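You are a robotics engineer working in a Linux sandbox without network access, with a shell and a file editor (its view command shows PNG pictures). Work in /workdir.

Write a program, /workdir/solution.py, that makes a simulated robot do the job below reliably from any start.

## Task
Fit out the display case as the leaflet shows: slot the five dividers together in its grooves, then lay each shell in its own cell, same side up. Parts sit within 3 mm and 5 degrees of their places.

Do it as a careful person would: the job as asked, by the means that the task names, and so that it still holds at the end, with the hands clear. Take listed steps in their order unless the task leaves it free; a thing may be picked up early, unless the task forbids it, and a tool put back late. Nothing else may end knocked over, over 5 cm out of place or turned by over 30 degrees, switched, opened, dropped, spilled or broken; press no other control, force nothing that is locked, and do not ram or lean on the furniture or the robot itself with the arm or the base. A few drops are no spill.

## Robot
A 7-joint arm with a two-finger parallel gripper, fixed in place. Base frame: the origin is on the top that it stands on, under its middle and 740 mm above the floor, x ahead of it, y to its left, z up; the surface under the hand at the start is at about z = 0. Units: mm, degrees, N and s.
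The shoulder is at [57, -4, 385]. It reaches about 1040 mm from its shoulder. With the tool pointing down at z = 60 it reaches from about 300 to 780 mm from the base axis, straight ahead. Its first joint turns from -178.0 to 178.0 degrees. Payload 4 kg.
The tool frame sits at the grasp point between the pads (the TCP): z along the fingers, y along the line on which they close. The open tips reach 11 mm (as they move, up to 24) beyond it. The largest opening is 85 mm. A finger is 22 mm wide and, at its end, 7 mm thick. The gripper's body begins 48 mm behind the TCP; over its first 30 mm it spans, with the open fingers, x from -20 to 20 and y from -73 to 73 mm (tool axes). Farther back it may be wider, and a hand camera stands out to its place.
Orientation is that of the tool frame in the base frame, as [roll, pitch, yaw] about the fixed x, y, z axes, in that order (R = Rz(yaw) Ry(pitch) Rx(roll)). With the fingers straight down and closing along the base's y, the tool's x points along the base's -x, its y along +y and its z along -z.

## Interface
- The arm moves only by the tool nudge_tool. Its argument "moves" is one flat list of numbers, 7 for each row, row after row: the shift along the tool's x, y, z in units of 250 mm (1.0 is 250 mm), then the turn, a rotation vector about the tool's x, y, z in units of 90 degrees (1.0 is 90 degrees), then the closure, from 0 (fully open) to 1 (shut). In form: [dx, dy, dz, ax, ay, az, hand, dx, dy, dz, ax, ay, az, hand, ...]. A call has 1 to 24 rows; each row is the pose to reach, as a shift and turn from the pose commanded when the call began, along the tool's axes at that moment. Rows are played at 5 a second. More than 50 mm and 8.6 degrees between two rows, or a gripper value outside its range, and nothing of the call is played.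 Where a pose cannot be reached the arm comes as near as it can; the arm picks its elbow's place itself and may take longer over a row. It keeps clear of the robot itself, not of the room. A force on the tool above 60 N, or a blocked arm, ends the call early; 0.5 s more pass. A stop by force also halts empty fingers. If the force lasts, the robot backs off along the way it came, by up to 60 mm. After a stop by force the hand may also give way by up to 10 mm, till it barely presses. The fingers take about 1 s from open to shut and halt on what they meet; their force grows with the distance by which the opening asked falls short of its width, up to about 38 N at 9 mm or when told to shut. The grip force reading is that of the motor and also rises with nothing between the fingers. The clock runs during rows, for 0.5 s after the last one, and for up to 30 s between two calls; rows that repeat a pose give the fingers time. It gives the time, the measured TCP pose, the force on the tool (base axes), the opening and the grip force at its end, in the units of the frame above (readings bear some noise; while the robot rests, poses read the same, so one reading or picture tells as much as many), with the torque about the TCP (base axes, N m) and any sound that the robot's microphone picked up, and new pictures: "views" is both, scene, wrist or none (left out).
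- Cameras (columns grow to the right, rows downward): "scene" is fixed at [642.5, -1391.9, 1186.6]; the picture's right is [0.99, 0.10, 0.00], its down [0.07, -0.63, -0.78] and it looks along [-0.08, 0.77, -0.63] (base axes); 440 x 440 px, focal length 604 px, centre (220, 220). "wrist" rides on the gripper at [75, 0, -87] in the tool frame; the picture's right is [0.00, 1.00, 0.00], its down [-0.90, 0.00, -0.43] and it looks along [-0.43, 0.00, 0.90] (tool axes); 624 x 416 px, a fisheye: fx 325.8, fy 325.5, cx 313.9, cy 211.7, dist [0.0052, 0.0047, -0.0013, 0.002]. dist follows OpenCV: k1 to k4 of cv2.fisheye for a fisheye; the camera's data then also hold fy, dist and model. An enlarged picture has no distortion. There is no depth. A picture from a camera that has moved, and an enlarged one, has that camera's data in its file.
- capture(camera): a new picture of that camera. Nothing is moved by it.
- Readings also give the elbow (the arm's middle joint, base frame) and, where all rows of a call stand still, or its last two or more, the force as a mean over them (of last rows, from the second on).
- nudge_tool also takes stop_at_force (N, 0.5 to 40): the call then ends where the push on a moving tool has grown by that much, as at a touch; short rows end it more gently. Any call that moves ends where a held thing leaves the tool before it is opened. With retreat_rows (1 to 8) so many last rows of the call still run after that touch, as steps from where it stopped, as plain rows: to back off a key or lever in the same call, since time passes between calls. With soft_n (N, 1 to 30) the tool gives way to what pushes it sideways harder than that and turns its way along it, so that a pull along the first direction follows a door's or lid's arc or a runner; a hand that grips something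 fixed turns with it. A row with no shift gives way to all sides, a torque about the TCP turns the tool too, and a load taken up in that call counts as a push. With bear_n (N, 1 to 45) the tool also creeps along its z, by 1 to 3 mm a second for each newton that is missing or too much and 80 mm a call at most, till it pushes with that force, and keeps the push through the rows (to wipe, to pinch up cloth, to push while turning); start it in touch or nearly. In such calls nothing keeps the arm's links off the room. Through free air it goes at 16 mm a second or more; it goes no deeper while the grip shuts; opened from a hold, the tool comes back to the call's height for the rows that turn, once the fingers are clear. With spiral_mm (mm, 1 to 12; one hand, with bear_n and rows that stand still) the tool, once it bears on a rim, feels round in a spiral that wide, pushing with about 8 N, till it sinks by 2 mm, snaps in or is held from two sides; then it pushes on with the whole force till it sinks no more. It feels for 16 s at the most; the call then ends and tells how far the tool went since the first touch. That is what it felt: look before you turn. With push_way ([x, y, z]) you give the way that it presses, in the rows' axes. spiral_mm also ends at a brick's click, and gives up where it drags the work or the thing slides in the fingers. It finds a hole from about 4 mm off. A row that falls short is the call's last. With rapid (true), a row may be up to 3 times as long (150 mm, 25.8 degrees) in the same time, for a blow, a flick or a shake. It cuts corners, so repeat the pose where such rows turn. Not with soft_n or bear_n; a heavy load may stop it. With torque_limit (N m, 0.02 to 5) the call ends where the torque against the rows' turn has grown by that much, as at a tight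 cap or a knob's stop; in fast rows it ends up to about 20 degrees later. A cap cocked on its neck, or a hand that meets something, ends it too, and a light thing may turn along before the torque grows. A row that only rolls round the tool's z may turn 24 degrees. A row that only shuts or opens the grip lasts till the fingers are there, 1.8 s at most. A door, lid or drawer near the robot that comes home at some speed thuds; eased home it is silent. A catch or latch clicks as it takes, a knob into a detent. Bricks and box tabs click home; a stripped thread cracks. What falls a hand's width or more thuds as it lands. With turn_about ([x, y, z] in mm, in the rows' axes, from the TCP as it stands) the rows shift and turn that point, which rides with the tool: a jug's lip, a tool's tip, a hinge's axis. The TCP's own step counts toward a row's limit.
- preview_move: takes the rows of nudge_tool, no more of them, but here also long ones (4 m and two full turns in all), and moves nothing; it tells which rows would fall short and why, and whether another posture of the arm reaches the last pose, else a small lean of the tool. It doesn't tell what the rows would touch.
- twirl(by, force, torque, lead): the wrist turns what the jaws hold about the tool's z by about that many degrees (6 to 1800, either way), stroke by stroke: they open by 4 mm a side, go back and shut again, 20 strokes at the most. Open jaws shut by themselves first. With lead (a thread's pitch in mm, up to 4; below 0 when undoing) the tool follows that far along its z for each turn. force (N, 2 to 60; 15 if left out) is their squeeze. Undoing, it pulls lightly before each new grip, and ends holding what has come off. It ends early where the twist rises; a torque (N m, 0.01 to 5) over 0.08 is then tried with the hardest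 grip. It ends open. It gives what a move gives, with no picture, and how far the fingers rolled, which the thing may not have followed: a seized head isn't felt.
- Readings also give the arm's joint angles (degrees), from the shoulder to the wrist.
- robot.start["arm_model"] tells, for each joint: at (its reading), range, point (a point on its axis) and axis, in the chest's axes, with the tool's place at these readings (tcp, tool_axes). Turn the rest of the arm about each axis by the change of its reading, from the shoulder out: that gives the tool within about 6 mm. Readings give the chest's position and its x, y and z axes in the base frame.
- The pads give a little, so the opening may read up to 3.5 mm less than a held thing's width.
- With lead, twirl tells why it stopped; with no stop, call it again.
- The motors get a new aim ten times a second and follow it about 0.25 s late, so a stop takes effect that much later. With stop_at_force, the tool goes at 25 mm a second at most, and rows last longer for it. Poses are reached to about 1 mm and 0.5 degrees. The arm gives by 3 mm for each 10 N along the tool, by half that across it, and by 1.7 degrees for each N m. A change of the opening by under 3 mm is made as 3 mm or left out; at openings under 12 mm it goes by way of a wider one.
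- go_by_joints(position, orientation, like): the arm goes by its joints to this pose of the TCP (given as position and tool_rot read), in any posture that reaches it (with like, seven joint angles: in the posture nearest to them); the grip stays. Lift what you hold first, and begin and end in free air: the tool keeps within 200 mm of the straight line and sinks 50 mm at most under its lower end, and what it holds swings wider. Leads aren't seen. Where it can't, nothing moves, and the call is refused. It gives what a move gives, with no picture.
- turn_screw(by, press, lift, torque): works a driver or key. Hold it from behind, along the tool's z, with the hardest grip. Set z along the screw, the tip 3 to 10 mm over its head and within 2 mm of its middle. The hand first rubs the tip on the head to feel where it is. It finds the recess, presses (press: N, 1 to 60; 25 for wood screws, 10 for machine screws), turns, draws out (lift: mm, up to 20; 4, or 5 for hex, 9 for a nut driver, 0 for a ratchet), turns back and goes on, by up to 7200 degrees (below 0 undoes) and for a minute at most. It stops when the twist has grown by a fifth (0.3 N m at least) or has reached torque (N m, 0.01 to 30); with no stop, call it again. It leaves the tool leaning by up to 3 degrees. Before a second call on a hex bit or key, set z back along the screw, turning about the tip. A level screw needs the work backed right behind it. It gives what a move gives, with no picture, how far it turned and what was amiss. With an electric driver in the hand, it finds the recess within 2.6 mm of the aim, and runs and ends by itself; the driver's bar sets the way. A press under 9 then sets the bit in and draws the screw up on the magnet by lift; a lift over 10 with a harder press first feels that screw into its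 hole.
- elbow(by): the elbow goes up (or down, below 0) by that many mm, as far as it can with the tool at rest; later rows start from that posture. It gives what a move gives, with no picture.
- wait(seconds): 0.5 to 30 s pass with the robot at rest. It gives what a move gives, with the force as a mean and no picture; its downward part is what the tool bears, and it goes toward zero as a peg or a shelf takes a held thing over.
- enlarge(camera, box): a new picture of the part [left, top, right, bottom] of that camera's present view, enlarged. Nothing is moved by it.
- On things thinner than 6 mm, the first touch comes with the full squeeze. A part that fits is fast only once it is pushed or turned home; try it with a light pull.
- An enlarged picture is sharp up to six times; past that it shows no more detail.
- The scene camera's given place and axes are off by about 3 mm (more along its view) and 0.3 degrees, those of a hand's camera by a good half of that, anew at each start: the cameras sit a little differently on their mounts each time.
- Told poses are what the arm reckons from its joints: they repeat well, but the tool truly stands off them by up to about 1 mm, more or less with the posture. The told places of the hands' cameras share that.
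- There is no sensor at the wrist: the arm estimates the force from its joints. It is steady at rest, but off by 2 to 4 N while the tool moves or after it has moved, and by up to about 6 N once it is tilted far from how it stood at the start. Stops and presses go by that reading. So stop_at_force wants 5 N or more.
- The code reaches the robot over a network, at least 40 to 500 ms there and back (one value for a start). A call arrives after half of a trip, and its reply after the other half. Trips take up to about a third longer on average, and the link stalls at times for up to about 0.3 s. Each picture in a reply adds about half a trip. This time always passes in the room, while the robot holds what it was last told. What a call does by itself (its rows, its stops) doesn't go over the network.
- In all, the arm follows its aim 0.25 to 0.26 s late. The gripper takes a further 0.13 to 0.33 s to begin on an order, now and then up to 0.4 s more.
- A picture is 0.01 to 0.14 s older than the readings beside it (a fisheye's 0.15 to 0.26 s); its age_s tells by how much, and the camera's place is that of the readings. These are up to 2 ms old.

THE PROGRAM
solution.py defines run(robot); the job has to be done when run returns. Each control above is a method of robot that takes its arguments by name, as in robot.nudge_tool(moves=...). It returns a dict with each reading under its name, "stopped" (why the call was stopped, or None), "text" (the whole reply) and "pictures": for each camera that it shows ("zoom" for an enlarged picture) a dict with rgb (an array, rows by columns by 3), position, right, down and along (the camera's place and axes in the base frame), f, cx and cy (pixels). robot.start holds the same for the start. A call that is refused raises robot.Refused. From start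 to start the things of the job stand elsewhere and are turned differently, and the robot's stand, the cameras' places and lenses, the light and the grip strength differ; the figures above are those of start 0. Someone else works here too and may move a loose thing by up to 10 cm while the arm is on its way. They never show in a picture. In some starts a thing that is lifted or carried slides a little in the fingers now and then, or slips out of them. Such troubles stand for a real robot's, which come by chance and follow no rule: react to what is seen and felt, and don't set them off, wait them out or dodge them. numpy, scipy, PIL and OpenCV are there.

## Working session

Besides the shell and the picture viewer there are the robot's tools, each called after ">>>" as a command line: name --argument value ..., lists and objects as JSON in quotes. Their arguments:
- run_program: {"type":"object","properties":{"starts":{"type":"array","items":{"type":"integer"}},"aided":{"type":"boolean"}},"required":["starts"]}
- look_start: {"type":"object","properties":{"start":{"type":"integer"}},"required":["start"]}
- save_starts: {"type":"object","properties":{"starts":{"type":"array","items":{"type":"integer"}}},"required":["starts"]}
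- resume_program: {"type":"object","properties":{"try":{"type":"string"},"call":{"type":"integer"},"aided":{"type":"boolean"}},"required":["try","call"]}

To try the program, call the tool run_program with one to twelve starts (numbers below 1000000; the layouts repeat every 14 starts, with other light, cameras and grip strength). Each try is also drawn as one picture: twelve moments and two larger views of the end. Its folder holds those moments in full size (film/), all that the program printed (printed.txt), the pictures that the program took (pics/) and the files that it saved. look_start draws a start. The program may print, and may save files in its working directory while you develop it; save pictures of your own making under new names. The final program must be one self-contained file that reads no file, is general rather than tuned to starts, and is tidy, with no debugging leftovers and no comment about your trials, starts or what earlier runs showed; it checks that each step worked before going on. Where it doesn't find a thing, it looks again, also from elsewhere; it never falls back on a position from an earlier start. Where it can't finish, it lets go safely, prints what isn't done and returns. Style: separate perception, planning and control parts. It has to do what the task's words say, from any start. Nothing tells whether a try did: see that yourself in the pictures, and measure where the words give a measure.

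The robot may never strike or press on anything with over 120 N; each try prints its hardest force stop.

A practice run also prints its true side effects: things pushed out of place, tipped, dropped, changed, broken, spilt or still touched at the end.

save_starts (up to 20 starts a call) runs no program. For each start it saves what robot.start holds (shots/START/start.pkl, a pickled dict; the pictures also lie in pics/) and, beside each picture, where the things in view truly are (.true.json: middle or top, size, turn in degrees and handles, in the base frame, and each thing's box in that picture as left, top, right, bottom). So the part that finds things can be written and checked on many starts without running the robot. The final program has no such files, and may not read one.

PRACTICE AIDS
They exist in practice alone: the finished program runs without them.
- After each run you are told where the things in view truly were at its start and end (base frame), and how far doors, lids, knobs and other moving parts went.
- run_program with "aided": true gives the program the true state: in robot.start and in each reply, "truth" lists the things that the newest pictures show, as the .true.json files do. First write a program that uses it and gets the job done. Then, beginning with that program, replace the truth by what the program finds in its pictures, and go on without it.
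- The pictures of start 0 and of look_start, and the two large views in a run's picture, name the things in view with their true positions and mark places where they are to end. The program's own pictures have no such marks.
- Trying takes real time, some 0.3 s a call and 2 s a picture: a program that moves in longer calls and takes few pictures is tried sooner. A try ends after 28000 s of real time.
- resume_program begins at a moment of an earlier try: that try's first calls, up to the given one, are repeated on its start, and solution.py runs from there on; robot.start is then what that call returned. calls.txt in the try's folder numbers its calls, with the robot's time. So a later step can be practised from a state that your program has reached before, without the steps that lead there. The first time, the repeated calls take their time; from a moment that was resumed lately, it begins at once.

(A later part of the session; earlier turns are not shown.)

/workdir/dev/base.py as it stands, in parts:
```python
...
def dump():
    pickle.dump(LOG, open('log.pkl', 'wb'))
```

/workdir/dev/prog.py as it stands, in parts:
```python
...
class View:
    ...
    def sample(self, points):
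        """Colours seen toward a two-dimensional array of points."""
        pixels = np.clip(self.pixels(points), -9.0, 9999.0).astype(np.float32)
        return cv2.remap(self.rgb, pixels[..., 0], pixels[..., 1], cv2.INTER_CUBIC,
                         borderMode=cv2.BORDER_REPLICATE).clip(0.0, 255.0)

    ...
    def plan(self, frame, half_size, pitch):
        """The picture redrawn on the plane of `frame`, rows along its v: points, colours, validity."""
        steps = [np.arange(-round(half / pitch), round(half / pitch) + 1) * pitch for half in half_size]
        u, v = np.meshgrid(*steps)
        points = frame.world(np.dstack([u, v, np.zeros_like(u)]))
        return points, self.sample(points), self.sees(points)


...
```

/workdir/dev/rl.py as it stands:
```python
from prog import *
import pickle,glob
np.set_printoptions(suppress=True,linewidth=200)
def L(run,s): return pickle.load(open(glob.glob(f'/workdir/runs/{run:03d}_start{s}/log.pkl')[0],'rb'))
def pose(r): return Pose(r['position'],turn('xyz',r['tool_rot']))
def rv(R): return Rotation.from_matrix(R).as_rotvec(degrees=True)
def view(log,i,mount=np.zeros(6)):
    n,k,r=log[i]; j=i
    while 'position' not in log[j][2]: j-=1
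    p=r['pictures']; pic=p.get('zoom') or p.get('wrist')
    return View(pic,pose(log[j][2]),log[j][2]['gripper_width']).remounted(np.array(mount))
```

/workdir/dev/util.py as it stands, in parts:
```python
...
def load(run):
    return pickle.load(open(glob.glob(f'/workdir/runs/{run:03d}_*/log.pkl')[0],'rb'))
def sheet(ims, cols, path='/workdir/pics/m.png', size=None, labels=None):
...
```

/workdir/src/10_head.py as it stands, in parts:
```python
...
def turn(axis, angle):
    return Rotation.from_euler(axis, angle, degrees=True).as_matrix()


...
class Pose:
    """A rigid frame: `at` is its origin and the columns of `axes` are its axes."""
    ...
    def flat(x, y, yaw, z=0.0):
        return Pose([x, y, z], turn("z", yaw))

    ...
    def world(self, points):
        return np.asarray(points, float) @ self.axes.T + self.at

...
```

View /workdir/pics/m.png

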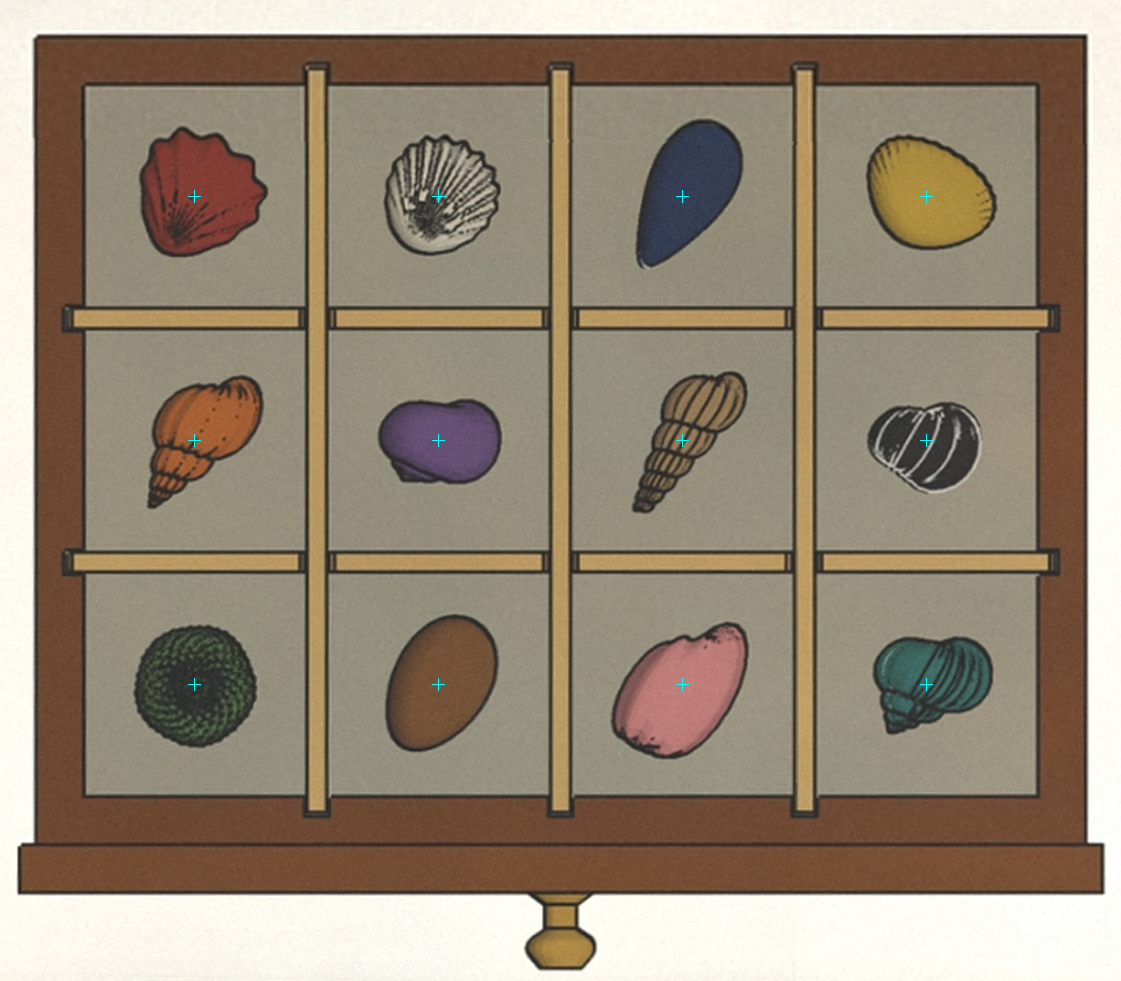

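```bash
cd /workdir/dev; cat > shl.py <<'E'
from rl import *
from util import sheet
import re
names='snail urchin teal mussel conch clam scallop periwinkle cockle turret cowrie whelk'.split()
YAW=dict(scallop=74,cockle=89,mussel=98,clam=113,whelk=72,snail=65,turret=100,periwinkle=85,urchin=76,cowrie=111,conch=102,teal=86.5)
HT=dict(scallop=16,cockle=22,mussel=17,clam=17,whelk=20,snail=22,turret=17,periwinkle=20,urchin=20,cowrie=20,conch=22,teal=22)
order='scallop cockle mussel clam whelk snail turret periwinkle urchin cowrie conch teal'.split()
CELL={n:(-91.5+61*(i%4),61-61*(i//4)) for i,n in enumerate(order)}
D={n:[] for n in names}
for s in (105,106,110):
    log=L(14,s); line=open(f'/workdir/runs/014_start{s}/out.txt').readline()
    M=np.array(re.search(r'mount \[(.*)\]',line).group(1).split(),float)[3:9]
    A=s!=105; T=Pose.flat(0,0,-45 if A else 0); org=np.array([697,-236,0.]) if A else np.array([660,325.5,0])
    for k,n in enumerate(names):
        p=org+T.world([64*(k//4-1),62*(k%4-2),8+HT[n]/2])
        D[n].append((view(log,20+4*k,M),Pose(p,turn('z',YAW[n]+T.yaw-60)),view(log,19+4*k,M)))
leaf=np.load('leaf.npy')
def leafcut(n,half=26,pitch=.2):
    a=np.arange(-round(half/pitch),round(half/pitch)+1)*pitch; u,v=np.meshgrid(a,a)
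    return cv2.remap(leaf.astype(np.float32),((u+CELL[n][0]+140)*4).astype(np.float32),((110-v-CELL[n][1])*4).astype(np.float32),cv2.INTER_CUBIC)
if __name__=='__main__':
    ims=[]
    for n in order:
        ims.append(leafcut(n)[::-1])
        for v,f,_ in D[n]: ims.append(v.plan(f,(26,26),.2)[1][::-1])
    sheet(ims,8,size=190)
E
python3 shl.py
```

```text
(no output)
```

View /workdir/pics/m.png

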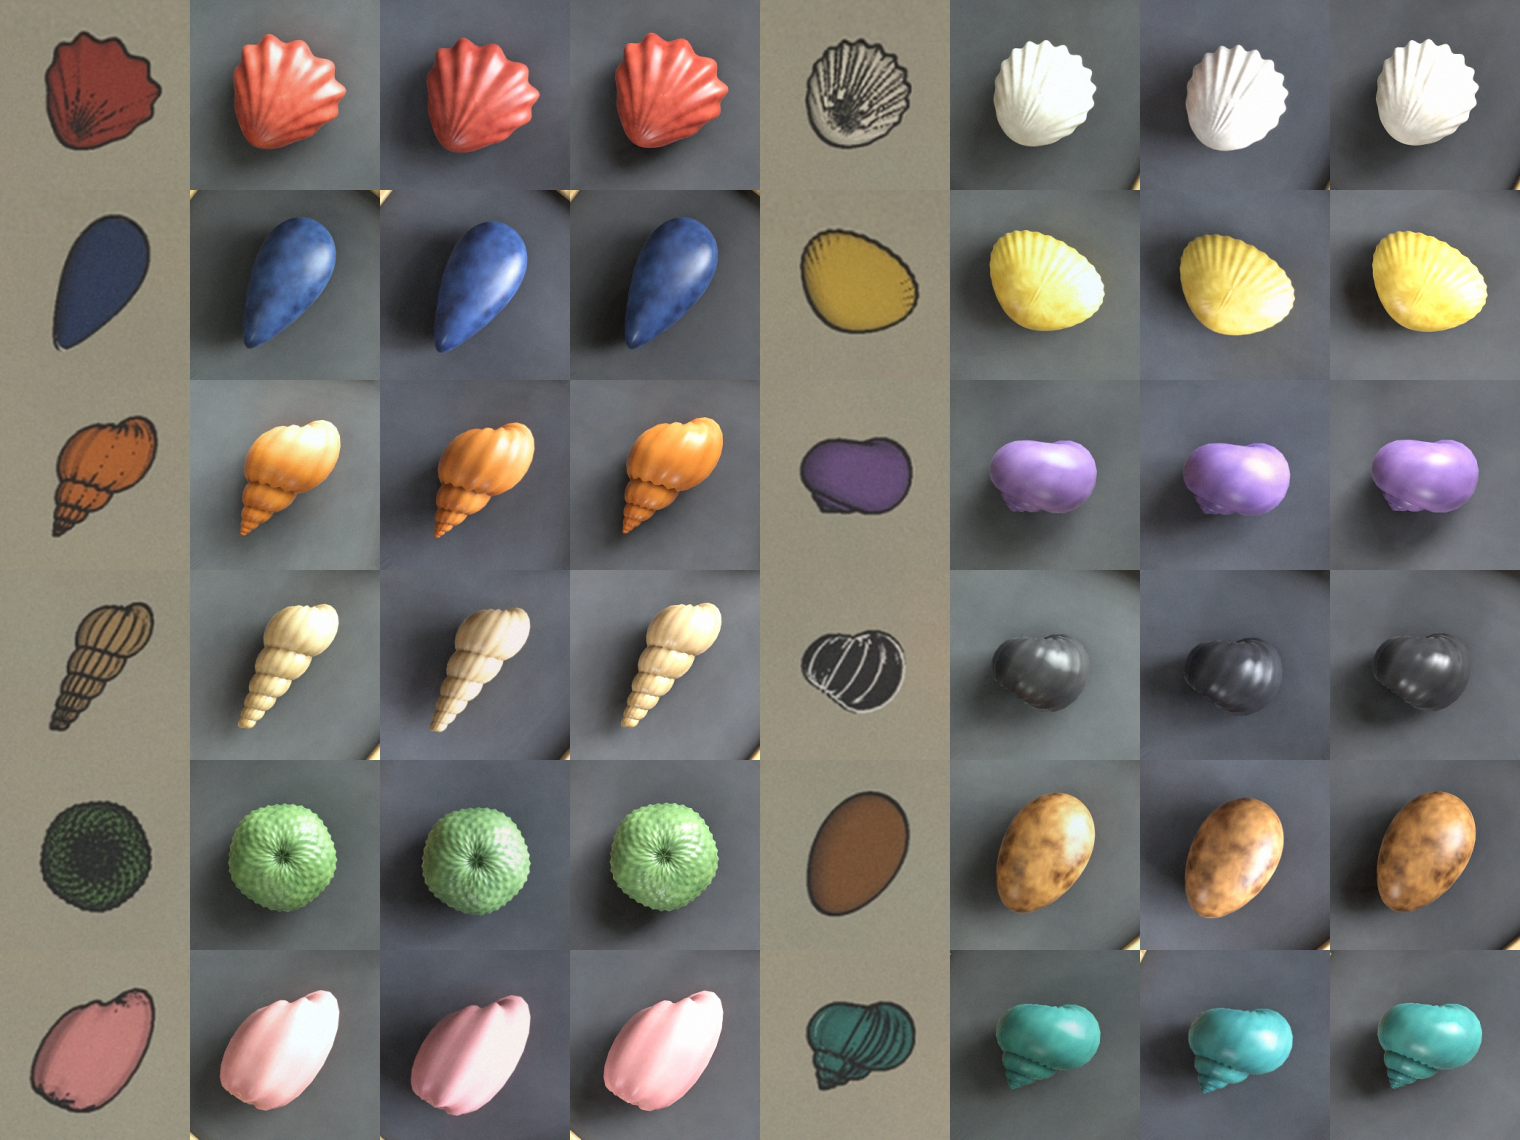

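```bash
cd /workdir/dev; cat > outl2.py <<'E'
from shl import *
from scipy import ndimage as ni
from scipy.optimize import minimize
def resample(P,n):
    P=np.vstack([P,P[:1]]); d=np.r_[0,np.cumsum(np.linalg.norm(np.diff(P,axis=0),axis=1))]; t=np.arange(n)/n*d[-1]
    return np.c_[np.interp(t,d,P[:,0]),np.interp(t,d,P[:,1])]
def normals(P,s=1.0):
    T=gaussian_filter1d(np.roll(P,-1,0)-np.roll(P,1,0),s,axis=0,mode='wrap'); T/=np.linalg.norm(T,axis=1)[:,None]; return np.c_[T[:,1],-T[:,0]]
def leaf_outline(n):
    im=cv2.GaussianBlur(leafcut(n,24,.1),(0,0),1.5); bg=np.median(np.vstack([im[:15].reshape(-1,3),im[-15:].reshape(-1,3)]),0)
    m=np.linalg.norm(im-bg,axis=-1)>(30 if n=='periwinkle' else 60)
    m=cv2.morphologyEx(m.astype(np.uint8),cv2.MORPH_CLOSE,cv2.getStructuringElement(cv2.MORPH_ELLIPSE,(9,9) if n in('periwinkle','mussel') else (3,3)))
    c=max(cv2.findContours(m,cv2.RETR_EXTERNAL,cv2.CHAIN_APPROX_NONE)[0],key=cv2.contourArea)[:,0]*.1-24
    if cv2.contourArea(c.astype(np.float32),True)<0: c=c[::-1]
    P=resample(gaussian_filter1d(c,2.5,axis=0,mode='wrap'),300); return P-.35*normals(P,2)
def prof(v,f,P,N,a):
    Q=P[:,None]+a[None,:,None]*N[:,None]; c=v.sample(f.world(np.dstack([Q,np.zeros(Q.shape[:2])]))); c=np.sqrt(c+4)*16
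    c=gaussian_filter1d(c,1.0,axis=0,mode='wrap'); return np.linalg.norm(gaussian_filter1d(c,3,axis=1,order=1),axis=-1)
def align(v,f,P):
    N=normals(P,2); a=np.arange(-10,11)*.07
    def cost(x,s):
        g=prof(v,f*Pose.flat(*x),P,N,a*s); g=g/(g+1.5); return -(g*np.exp(-(a/.35)**2/2)).mean()
    x=np.zeros(3)
    for s in (3,1): x=minimize(cost,x,args=(s,),method='Nelder-Mead',options=dict(initial_simplex=np.vstack([x,x+np.diag([.5,.5,1.5])]),xatol=.01,fatol=1e-6)).x
    return x
if __name__=='__main__':
    OUT={}; ims=[]; POS={}
    for n in order:
        P=P0=leaf_outline(n); X=[align(v,f,P) for v,f,_ in D[n]]
        F=[f*Pose.flat(*x) for (v,f,_),x in zip(D[n],X)]
        for it in range(3):
            N=normals(P,2); a=np.arange(-20,21)*.06
            G=sum((lambda g:g/(g+3))(prof(v,f,P,N,a)) for (v,_,_),f in zip(D[n],F))*np.exp(-(a/(1.0 if it==0 else .6))**2/2)
            G=gaussian_filter1d(G,2.0 if n=='periwinkle' else .7,axis=0,mode='wrap'); off=gaussian_filter1d(a[G.argmax(1)],3 if n=='periwinkle' else .8,mode='wrap')
            P=resample(P+off[:,None]*N,300)
            if it==0: print(n,np.round(X,1).tolist(),'mean off',off.mean().round(2),off.std().round(2))
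            F=[f*Pose.flat(*align(v,f,P)) for (v,_,_),f in zip(D[n],F)]
        OUT[n]=P; POS[n]=F
        im=D[n][0][0].plan(F[0],(24,24),.15)[1].astype(np.uint8).copy()
        cv2.polylines(im,[((P0+24)/.15*16).astype(np.int32)],True,(255,255,0),1,cv2.LINE_AA,4)
        cv2.polylines(im,[((P+24)/.15*16).astype(np.int32)],True,(0,0,255),1,cv2.LINE_AA,4); ims.append(im[::-1])
    pickle.dump((OUT,POS),open('out14.pkl','wb')); sheet(ims,4)
    P=OUT['urchin']; t=np.degrees(np.arctan2(P[:,1],P[:,0]))%360; r=np.interp(np.arange(360),np.sort(t),np.hypot(*P.T)[np.argsort(t)],period=360)
    f=np.abs(np.fft.rfft(r))/180; print([(k,round(f[k],2)) for k in range(1,70) if f[k]>.025])
E
python3 outl2.py
```

```text
scallop [[-1.1, -0.2, 0.4], [-0.1, -1.1, -0.1], [-0.5, 0.2, 0.3]] mean off -0.21 0.07
cockle [[-1.0, 0.2, 0.7], [-0.5, -1.1, -0.6], [-0.4, 0.5, 0.2]] mean off -0.19 0.08
mussel [[-0.8, -0.1, 0.5], [-0.4, -1.3, 0.9], [-0.2, -0.2, 1.0]] mean off -0.16 0.11
clam [[-0.8, 0.3, 0.4], [-0.7, -0.8, -0.5], [-0.0, 0.0, -0.1]] mean off -0.2 0.08
whelk [[-1.4, -0.3, 0.4], [-0.3, -1.0, 0.1], [-0.7, 0.4, 0.6]] mean off -0.24 0.14
snail [[-1.4, -0.1, -1.2], [-0.4, -0.8, -1.5], [-0.8, 0.0, -0.9]] mean off -0.3 0.28
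turret [[-1.0, 0.2, 0.2], [-0.6, -0.8, -0.1], [-0.2, 0.5, 0.2]] mean off -0.15 0.1
periwinkle [[-1.2, -0.1, 11.1], [-0.5, -1.8, 1.3], [0.0, 0.1, 1.5]] mean off -0.18 0.2
urchin [[-1.0, -0.3, 0.4], [-0.1, -1.2, 1.8], [-0.5, -0.0, -0.3]] mean off -0.14 0.09
cowrie [[-0.8, 0.3, 0.8], [-1.1, -1.1, -0.0], [-0.6, 0.6, 0.2]] mean off -0.22 0.11
conch [[-0.8, 0.7, 1.3], [-0.8, -1.0, -0.3], [0.2, 0.6, 1.5]] mean off -0.31 0.2
teal [[-1.0, -0.1, -0.5], [-0.3, -1.2, 0.2], [-0.4, 0.1, 0.2]] mean off -0.26 0.18
[(1, np.float64(0.36)), (5, np.float64(0.28)), (39, np.float64(0.05)), (40, np.float64(0.1)), (41, np.float64(0.05))]
```

View /workdir/pics/m.png

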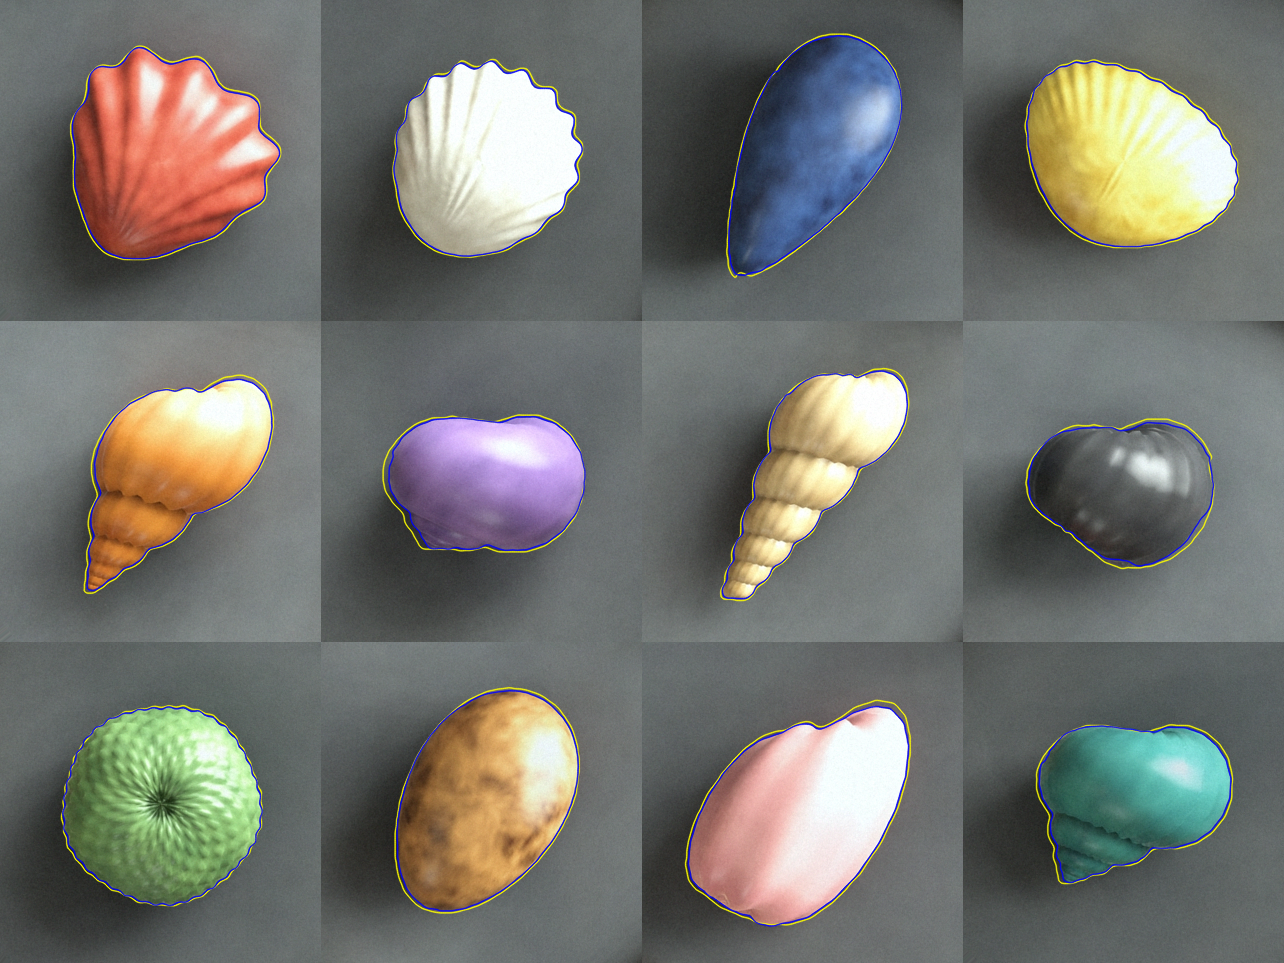

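```bash
cd /workdir; ls; ls src dev runs | head -120; cat src/10_head.py src/20_view.py
```

```text
dev
pics
runs
shots
solution.py
src
start0
dev:
base.py
build.py
harness.py
leaf.npy
leaf.py
out14.pkl
out7.pkl
outl.py
outl2.py
prog.py
rl.py
shl.py
t_coarse.py
util.py
v1.py
v2.py
v3.py
v4.py
v5.py
x1.py
x2.py
x3.py

runs:
002_start6
003_start6
004_start6
005_start7
006_start7
007_start7
008_start0
008_start12
008_start13
008_start6
009_start3
010_start7
012_start101
012_start104
012_start111
013_start101
013_start102
014_start105
014_start106
014_start110

src:
10_head.py
20_view.py
22_coarse.py
24_edges.py
26_divider.py
50_arm.py
"""Fits out the shell display case: two long dividers, three short ones, then twelve shells.

Units are mm, degrees and N. A hand's "heading" is the compass direction of its -x axis (the
hand camera rides on the opposite side); "lean" tips the wrist toward the heading.
"""
import copy
from dataclasses import dataclass

import cv2
import numpy as np
from scipy.ndimage import gaussian_filter1d
from scipy.optimize import least_squares
from scipy.spatial.transform import Rotation

# ---------------------------------------------------------------------------------------------
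# The parts and the leaflet's plan
# ---------------------------------------------------------------------------------------------

# Case frame: origin in the middle of the inside, u along the long walls, v away from the knob.
CASE_INSIDE = (119.9, 89.3)
CASE_OUTSIDE = (131.4, 100.9)
CASE_FLOOR = 8.0
CASE_RIM = 25.7
FRONT_PANEL = (135.5, -112.4, 39.2)
GROOVE_WIDTH = 6.2
CELL_PITCH = 61.0

DIVIDER_THICKNESS = 5.0
DIVIDER_HEIGHT = 22.0
LONG, SHORT = 247.0, 186.0

RACK_SIZE = (268.0, 217.0)
RACK_SLOTS = ((-80.0, SHORT), (-40.0, LONG), (0.0, SHORT), (40.0, LONG), (80.0, SHORT))
TRAY_SIZE = (207.0, 268.0)
TRAY_FLOOR = 8.0
TRAY_RIM = 12.0

# The hand, in tool axes.
CAMERA_OFFSET = np.array([75.0, 0.0, -87.0])
CAMERA_PITCH = 25.5
FULL_OPENING = 85.2
PAD_WIDTH = 22.0
PAD_THICKNESS = 7.0


# ---------------------------------------------------------------------------------------------
# Geometry
# ---------------------------------------------------------------------------------------------

UP = np.array([0.0, 0.0, 1.0])


def wrap(angle, period=360.0):
    return (angle + period / 2) % period - period / 2


def turn(axis, angle):
    return Rotation.from_euler(axis, angle, degrees=True).as_matrix()


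def direction(angle):
    return np.array([np.cos(np.radians(angle)), np.sin(np.radians(angle)), 0.0])


def bearing(vector):
    return float(np.degrees(np.arctan2(vector[1], vector[0])))


def tip_depth(opening):
    """How far the fingertips reach beyond the TCP at this opening."""
    return np.sqrt(57.13 ** 2 - (opening / 2 - 4.93) ** 2) - 32.04


class Pose:
    """A rigid frame: `at` is its origin and the columns of `axes` are its axes."""

    def __init__(self, at, axes=np.eye(3)):
        self.at = np.array(at, float)
        self.axes = np.array(axes, float)

    @staticmethod
    def flat(x, y, yaw, z=0.0):
        return Pose([x, y, z], turn("z", yaw))

    @staticmethod
    def hand(at, heading, lean=0.0):
        return Pose(at, turn("z", heading) @ turn("y", lean) @ np.diag([-1.0, 1.0, -1.0]))

    @property
    def yaw(self):
        return bearing(self.axes[:, 0])

    @property
    def heading(self):
        return bearing(self.axes[:, 1]) - 90.0

    def __mul__(self, other):
        return Pose(self.world(other.at), self.axes @ other.axes)

    def inverse(self):
        return Pose(-self.at @ self.axes, self.axes.T)

    def world(self, points):
        return np.asarray(points, float) @ self.axes.T + self.at

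    def local(self, points):
        return (np.asarray(points, float) - self.at) @ self.axes

    def shifted(self, shift):
        return Pose(self.at + shift, self.axes)

    def raised(self, height):
        return self.shifted(height * UP)

    def swung(self, angle, pivot):
        """This frame turned about the vertical through `pivot`."""
        spin = turn("z", angle)
        return Pose(spin @ (self.at - pivot) + pivot, spin @ self.axes)


# ---------------------------------------------------------------------------------------------
# Perception: pictures
# ---------------------------------------------------------------------------------------------

class View:
    """A picture with its camera. `hand` and `opening` tell where the fingers hide things."""

    def __init__(self, picture, hand=None, opening=FULL_OPENING):
        self.rgb = np.asarray(picture["rgb"], np.float32)
        self.focal = np.array([picture["f"], picture.get("fy", picture["f"])], float)
        self.centre = np.array([picture["cx"], picture["cy"]], float)
        self.fisheye = np.array(picture["dist"], float) if picture.get("model") == "fisheye" else None
        axes = np.array([picture[name] for name in ("right", "down", "along")], float).T
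        self.told = Pose(picture["position"], Rotation.from_matrix(axes).as_matrix())
        self.camera = self.told
        self.hand = hand
        self.opening = opening

    def remounted(self, mount):
        """The same picture, with its camera shifted and tilted by the six numbers of `mount`."""
        view = copy.copy(self)
        view.camera = self.told * Pose(mount[:3], Rotation.from_rotvec(mount[3:], degrees=True).as_matrix())
        return view

    def pixels(self, points):
        local = self.camera.local(points)
        if self.fisheye is None:
            plane = local[..., :2] / np.maximum(local[..., 2:], 1e-3)
        else:
            radius = np.linalg.norm(local[..., :2], axis=-1, keepdims=True) + 1e-9
            angle = np.arctan2(radius, local[..., 2:])
            plane = local[..., :2] / radius * angle * np.polyval([*self.fisheye[::-1], 1.0], angle ** 2)
        return plane * self.focal + self.centre

    def sample(self, points):
        """Colours seen toward a two-dimensional array of points."""
        pixels = np.clip(self.pixels(points), -9.0, 9999.0).astype(np.float32)
        return cv2.remap(self.rgb, pixels[..., 0], pixels[..., 1], cv2.INTER_CUBIC,
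                         borderMode=cv2.BORDER_REPLICATE).clip(0.0, 255.0)

    def sees(self, points, held=False):
        """Which points lie inside the picture and are not hidden by the hand."""
        pixels = self.pixels(points)
        inside = np.all((pixels > 2) & (pixels < np.array(self.rgb.shape[1::-1]) - 3), axis=-1)
        if self.hand is None:
            return inside
        rays = self.hand.local(points) - CAMERA_OFFSET
        tip, half = tip_depth(self.opening), self.opening / 2
        for x in (12.0, 0.0, -12.0):
            crossing = CAMERA_OFFSET + rays * ((x - CAMERA_OFFSET[0]) / np.minimum(rays[..., :1], -1e-3))
            side, depth = np.abs(crossing[..., 1]), crossing[..., 2]
            outer = half + np.where(depth > tip - 32.0, 18.0, 75.0)
            inside &= ~(((depth < tip + 4.0) & (side > half - 2.5) & (side < outer)) | (depth < -38.0))
        if held:
            inside &= np.abs(rays[..., 1]) > 0.07 * np.linalg.norm(rays, axis=-1)
        return inside

    def footprint(self, points):
        """Size of one pixel at these points."""
        return np.linalg.norm(np.asarray(points) - self.camera.at, axis=-1) / self.focal[0]

    def plan(self, frame, half_size, pitch):
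        """The picture redrawn on the plane of `frame`, rows along its v: points, colours, validity."""
        steps = [np.arange(-round(half / pitch), round(half / pitch) + 1) * pitch for half in half_size]
        u, v = np.meshgrid(*steps)
        points = frame.world(np.dstack([u, v, np.zeros_like(u)]))
        return points, self.sample(points), self.sees(points)


def tones(rgb):
    """Redness, blueness and brightness on a log scale, where a change of light is an offset."""
    logs = np.log(np.asarray(rgb, np.float32) + 8.0)
    return np.stack([logs[..., 0] - logs[..., 1], logs[..., 2] - logs[..., 1], logs.mean(-1)], -1)
```

```bash
cd /workdir; cat src/22_coarse.py src/24_edges.py src/26_divider.py
```

```text
# ---------------------------------------------------------------------------------------------
# Perception: finding the case, the rack and the tray
# ---------------------------------------------------------------------------------------------

# Tones against those of the table's felt.
DARK_WOOD, LIGHT_WOOD = (0.55, -0.25, 0.15), (0.40, -0.30, 0.70)
LINING, RACK_BASE, TRAY_BASE = (0.20, 0.03, 0.65), (0.35, -0.05, -0.40), (0.17, 0.13, 0.22)
TONE_WEIGHTS = np.array([1.0, 0.7, 0.3], np.float32)


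@dataclass(frozen=True)
class Fixture:
    """How a thing looks from above: rectangles (u, v, size along u, size along v, tones)."""
    name: str
    height: float
    period: float
    patches: tuple

    def painted(self, pitch):
        half = [round((max(abs(p[i]) + p[i + 2] / 2 for p in self.patches) + 10.0) / pitch) for i in (0, 1)]
        u, v = np.meshgrid(*[np.arange(-n, n + 1) * pitch for n in half])
        picture = np.zeros(u.shape + (3,), np.float32)
        for mid_u, mid_v, size_u, size_v, tone in self.patches:
            cover = (np.clip((size_u / 2 - np.abs(u - mid_u)) / pitch + 0.5, 0, 1)
                     * np.clip((size_v / 2 - np.abs(v - mid_v)) / pitch + 0.5, 0, 1))[..., None]
            picture += (cover * (tone - picture)).astype(np.float32)
        return picture


CASE = Fixture("case", 20.0, 360.0, (
    (0, 0, 2 * CASE_OUTSIDE[0], 2 * CASE_OUTSIDE[1], DARK_WOOD),
    (0, FRONT_PANEL[1] + 6, 2 * FRONT_PANEL[0], 12, DARK_WOOD),
    (0, 0, 2 * CASE_INSIDE[0], 2 * CASE_INSIDE[1], LINING)))
RACK = Fixture("rack", 15.0, 180.0, (
    (0, 0, *RACK_SIZE, LIGHT_WOOD),
    (0, 0, RACK_SIZE[0] - 10, RACK_SIZE[1] - 10, RACK_BASE),
    *((0, offset, length, 8, LIGHT_WOOD) for offset, length in RACK_SLOTS)))
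TRAY = Fixture("tray", 10.0, 180.0, (
    (0, 0, *TRAY_SIZE, LIGHT_WOOD),
    (0, 0, TRAY_SIZE[0] - 10, TRAY_SIZE[1] - 10, TRAY_BASE)))


def felt_tones(picture, valid):
    """Tones of the felt: the greener half of what is seen."""
    seen = picture[valid]
    return np.median(seen[seen[:, 0] <= np.median(seen[:, 0])], axis=0)


def match_fixture(view, fixture, centre, span, yaws, pitch):
    """Best match of the fixture within `span` of `centre`: its correlation and its frame."""
    model = cv2.GaussianBlur(fixture.painted(pitch), (0, 0), 1.0) * TONE_WEIGHTS
    half_model = np.array(model.shape[1::-1]) // 2
    radius = span + np.hypot(*half_model) * pitch
    points, colours, valid = view.plan(Pose([*centre[:2], fixture.height]), (radius, radius), pitch)
    if valid.sum() < 100:
        return 0.0, Pose.flat(*centre[:2], 0.0)
    picture = tones(colours)
    picture = np.clip(picture - felt_tones(picture, valid), -1.0, 1.0) * valid[..., None]
    picture = cv2.GaussianBlur(picture.astype(np.float32), (0, 0), 1.0) * TONE_WEIGHTS
    middle, size = picture.shape[0] // 2, 2 * (half_model + int(span / pitch)) + 1
    best = (-1.0, None)
    for yaw in yaws:
        spin = turn("z", yaw)[:2, :2]
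        warp = np.column_stack([spin, middle - spin @ (size // 2)])
        turned = cv2.warpAffine(picture, warp, tuple(map(int, size)), flags=cv2.INTER_LINEAR | cv2.WARP_INVERSE_MAP)
        _, score, _, place = cv2.minMaxLoc(cv2.matchTemplate(turned, model, cv2.TM_CCOEFF_NORMED))
        if score > best[0]:
            at = centre[:2] + spin @ (place + half_model - size // 2) * pitch
            best = (score, Pose.flat(*at, yaw))
    return best


def find_fixture(view, fixture, centre, span):
    """Searches coarsely over all turns, then finely about the best one and its reverse."""
    _, rough = match_fixture(view, fixture, np.asarray(centre), span, np.arange(0.0, 180.0, 4.0), 6.0)
    yaws = [rough.yaw + flip + d for flip in np.arange(0.0, fixture.period, 180.0) for d in np.arange(-4.0, 4.1)]
    return match_fixture(view, fixture, rough.at, 20.0, yaws, 2.0)


# ---------------------------------------------------------------------------------------------
# Perception: fitting edges
# ---------------------------------------------------------------------------------------------

LEAVING_DARK_WOOD = (-1.0, 1.0, 0.0)
LEAVING_LIGHT_WOOD = (-1.0, -0.3, 1.0)
DARKENING = (-0.5, -0.5, 0.0)
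MOUNT_SPREAD = np.array([1.7, 1.7, 2.5, 0.2, 0.2, 0.2])


def edge(start, end, normal, contrast, spacing=6.0):
    """Rows of samples along a level edge: point, normal, colour weights and half a sample's length."""
    start, end = np.array(start, float), np.array(end, float)
    length = np.linalg.norm(end - start)
    count = max(1, round(length / spacing))
    points = start + (np.arange(count)[:, None] + 0.5) / count * (end - start)
    return np.hstack([points, np.tile([*normal, 0.0, *contrast, 0.4 * length / count], (count, 1))])


class Trace:
    """Where a view shows the edge samples of a thing expected at `frame`."""

    def __init__(self, view, frame, samples, reach, held=False):
        points, normals = frame.world(samples[:, :3]), samples[:, 3:6] @ frame.axes.T
        margin = min(reach, 3.0) * normals
        seen = view.sees(points + margin, held) & view.sees(points - margin, held)
        self.view, self.sought = view, samples[seen]
        self.samples, self.rays, self.pixel = np.zeros((0, 10)), np.zeros((0, 3)), np.zeros(0)
        if seen.any():
            self._search(frame, points[seen], normals[seen], reach)

    def _search(self, frame, points, normals, reach):
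        pixel = self.view.footprint(points)
        step = max(np.median(pixel) / 2, 0.1)
        count = int(reach / step) + 1
        across = np.arange(-count - 6, count + 7) * step
        along = np.cross(frame.axes[:, 2], normals) * self.sought[:, 9:]
        lines = points[:, None] + across[:, None] * normals[:, None]
        colours = np.mean([self.view.sample(lines + t * along[:, None]) for t in np.linspace(-1, 1, 7)], axis=0)
        signal = np.einsum("nkc,nc->nk", colours, self.sought[:, 6:9])
        slope = gaussian_filter1d(signal, 2.0, axis=1, order=1)[:, 6:-6]
        rows, best = np.arange(len(points)), slope[:, 1:-1].argmax(1) + 1
        before, peak, after = (slope[rows, best + d] for d in (-1, 0, 1))
        clear = (peak > 0.6) & (peak >= before) & (peak >= after)
        offset = (best - count + 0.5 * (after - before) / np.maximum(2 * peak - before - after, 1e-6)) * step
        found = points + offset[:, None] * normals
        self.samples, self.pixel = self.sought[clear], np.maximum(pixel[clear], 0.25)
        self.rays = self.view.camera.local(found[clear])

    def misfit(self, frame, camera=None):
        """Distance of each traced point from its edge, in pixels, were the thing at `frame`."""
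        camera = frame.inverse() * (camera or self.view.camera)
        rays = self.rays @ camera.axes.T
        hits = camera.at + rays * ((self.samples[:, 2] - camera.at[2]) / rays[:, 2])[:, None]
        return np.sum((hits - self.samples[:, :3]) * self.samples[:, 3:6], axis=1) / self.pixel

    def support(self, frame, pixels=1.5):
        """Share of the visible samples that agree with `frame`."""
        return np.sum(np.abs(self.misfit(frame)) < pixels) / max(len(self.sought), 1)


def solve(misfit, spread, start=None):
    """Robust least squares for parameters that scatter about zero by `spread`."""
    spread = np.asarray(spread, float)
    values = np.zeros(len(spread)) if start is None else np.array(start, float)
    for _ in range(10):
        errors = misfit(values)
        if len(errors) == 0:
            break
        slopes = np.column_stack([(misfit(values + 1e-3 * unit) - errors) / 1e-3 for unit in np.eye(len(values))])
        weights = 1.0 / (1.0 + (errors / max(1.0, 3.0 * np.median(np.abs(errors)))) ** 2) ** 2
        normal = slopes.T @ (slopes * weights[:, None]) + np.diag(spread ** -2)
        values -= np.linalg.solve(normal, slopes.T @ (weights * errors) + values / spread ** 2)
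    return values


def case_edges(eye):
    """Outlines of the case's walls as a camera at `eye` (case frame) sees them."""
    (in_u, in_v), (out_u, out_v) = CASE_INSIDE, CASE_OUTSIDE
    rows = []
    for side in (-1, 1):
        z = CASE_RIM if side * eye[0] < out_u else 0.0
        rows.append(edge((side * out_u, -95, z), (side * out_u, 95, z), (side, 0), LEAVING_DARK_WOOD))
        z = CASE_FLOOR if side * eye[0] < in_u else CASE_RIM
        rows.append(edge((side * in_u, -80, z), (side * in_u, 80, z), (-side, 0), LEAVING_DARK_WOOD))
        z = CASE_FLOOR if side * eye[1] < in_v else CASE_RIM
        rows.append(edge((-110, side * in_v, z), (110, side * in_v, z), (0, -side), LEAVING_DARK_WOOD))
    z = CASE_RIM if eye[1] < out_v else 0.0
    rows.append(edge((-125, out_v, z), (125, out_v, z), (0, 1), LEAVING_DARK_WOOD))
    _, front, top = FRONT_PANEL
    z = top if eye[1] > front else 0.0
    rows.append(edge((-125, front, z), (125, front, z), (0, -1), LEAVING_DARK_WOOD))
    return np.vstack(rows)


def trace_case(view, case, reach, held=False):
    return Trace(view, case, case_edges(case.local(view.camera.at)), reach, held)


def fit_case(view, case, doubt, held=False):
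    """Refines a case frame that may be off by `doubt`; gives the frame and its support."""
    values = np.zeros(3)
    for reach in [r for r in (12.0, 6.0, 3.0) if r <= 3.0 * doubt] + [1.5, 1.5]:
        trace = trace_case(view, case * Pose.flat(*values), reach, held)
        values = solve(lambda v: trace.misfit(case * Pose.flat(*v)), [doubt, doubt, doubt / 2], values)
    case = case * Pose.flat(*values)
    return case, trace.support(case) * min(1.0, len(trace.sought) / 60)


def fit_mount(views, case):
    """How the hand camera sits on its mount, from views of the case under different headings."""
    def cameras(values):
        slips = values[9:].reshape(-1, 3)
        return [view.remounted(values[3:9]).camera.shifted(slip) for view, slip in zip(views, slips)]

    def misfit(values):
        frame = case * Pose.flat(*values[:3])
        return np.concatenate([trace.misfit(frame, camera) for trace, camera in zip(traces, cameras(values))])

    spread = np.concatenate([[5.0, 5.0, 2.0], MOUNT_SPREAD, np.full(3 * len(views), 0.3)])
    values = np.zeros(len(spread))
    for reach in (7.0, 3.0, 2.0):
        traces = [trace_case(view.remounted(values[3:9]), case * Pose.flat(*values[:3]), reach) for view in views]
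        values = solve(misfit, spread, values)
    print('mount', values.round(2), np.median(np.abs(misfit(values))).round(2))  #D
    return values[3:9], case * Pose.flat(*values[:3])


# ---------------------------------------------------------------------------------------------
# Perception: dividers (frame: origin in the middle of the top face, x along it)
# ---------------------------------------------------------------------------------------------

def divider_sides(length):
    half, side = length / 2 - 2.0, DIVIDER_THICKNESS / 2
    return np.vstack([edge((-half, sign * side, 0), (half, sign * side, 0), (0, sign), LEAVING_LIGHT_WOOD, 4.0)
                      for sign in (-1, 1)])


def divider_end(length, sign):
    return edge((sign * length / 2, -1.5, 0), (sign * length / 2, 1.5, 0), (sign, 0), DARKENING, 1.0)


def fit_divider(view, divider, length, doubt):
    """Refines a divider's frame sideways and in yaw; gives the frame and its support."""
    values = np.zeros(2)
    for reach in [r for r in (12.0, 4.0) if r <= 3.0 * doubt] + [1.5, 1.0]:
        trace = Trace(view, divider * Pose.flat(0, *values), divider_sides(length), reach)
        values = solve(lambda v: trace.misfit(divider * Pose.flat(0, *v)), [doubt, doubt / 2], values)
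    divider = divider * Pose.flat(0, *values)
    return divider, trace.support(divider) * min(1.0, len(trace.sought) / 20)


def end_offset(view, divider, length, sign, reach):
    """How far along itself the divider lies from its frame, by one end; None if that is not seen."""
    trace = Trace(view, divider, divider_end(length, sign), reach)
    if len(trace.samples) < 2:
        return None
    return sign * float(np.median(trace.misfit(divider) * trace.pixel))
```

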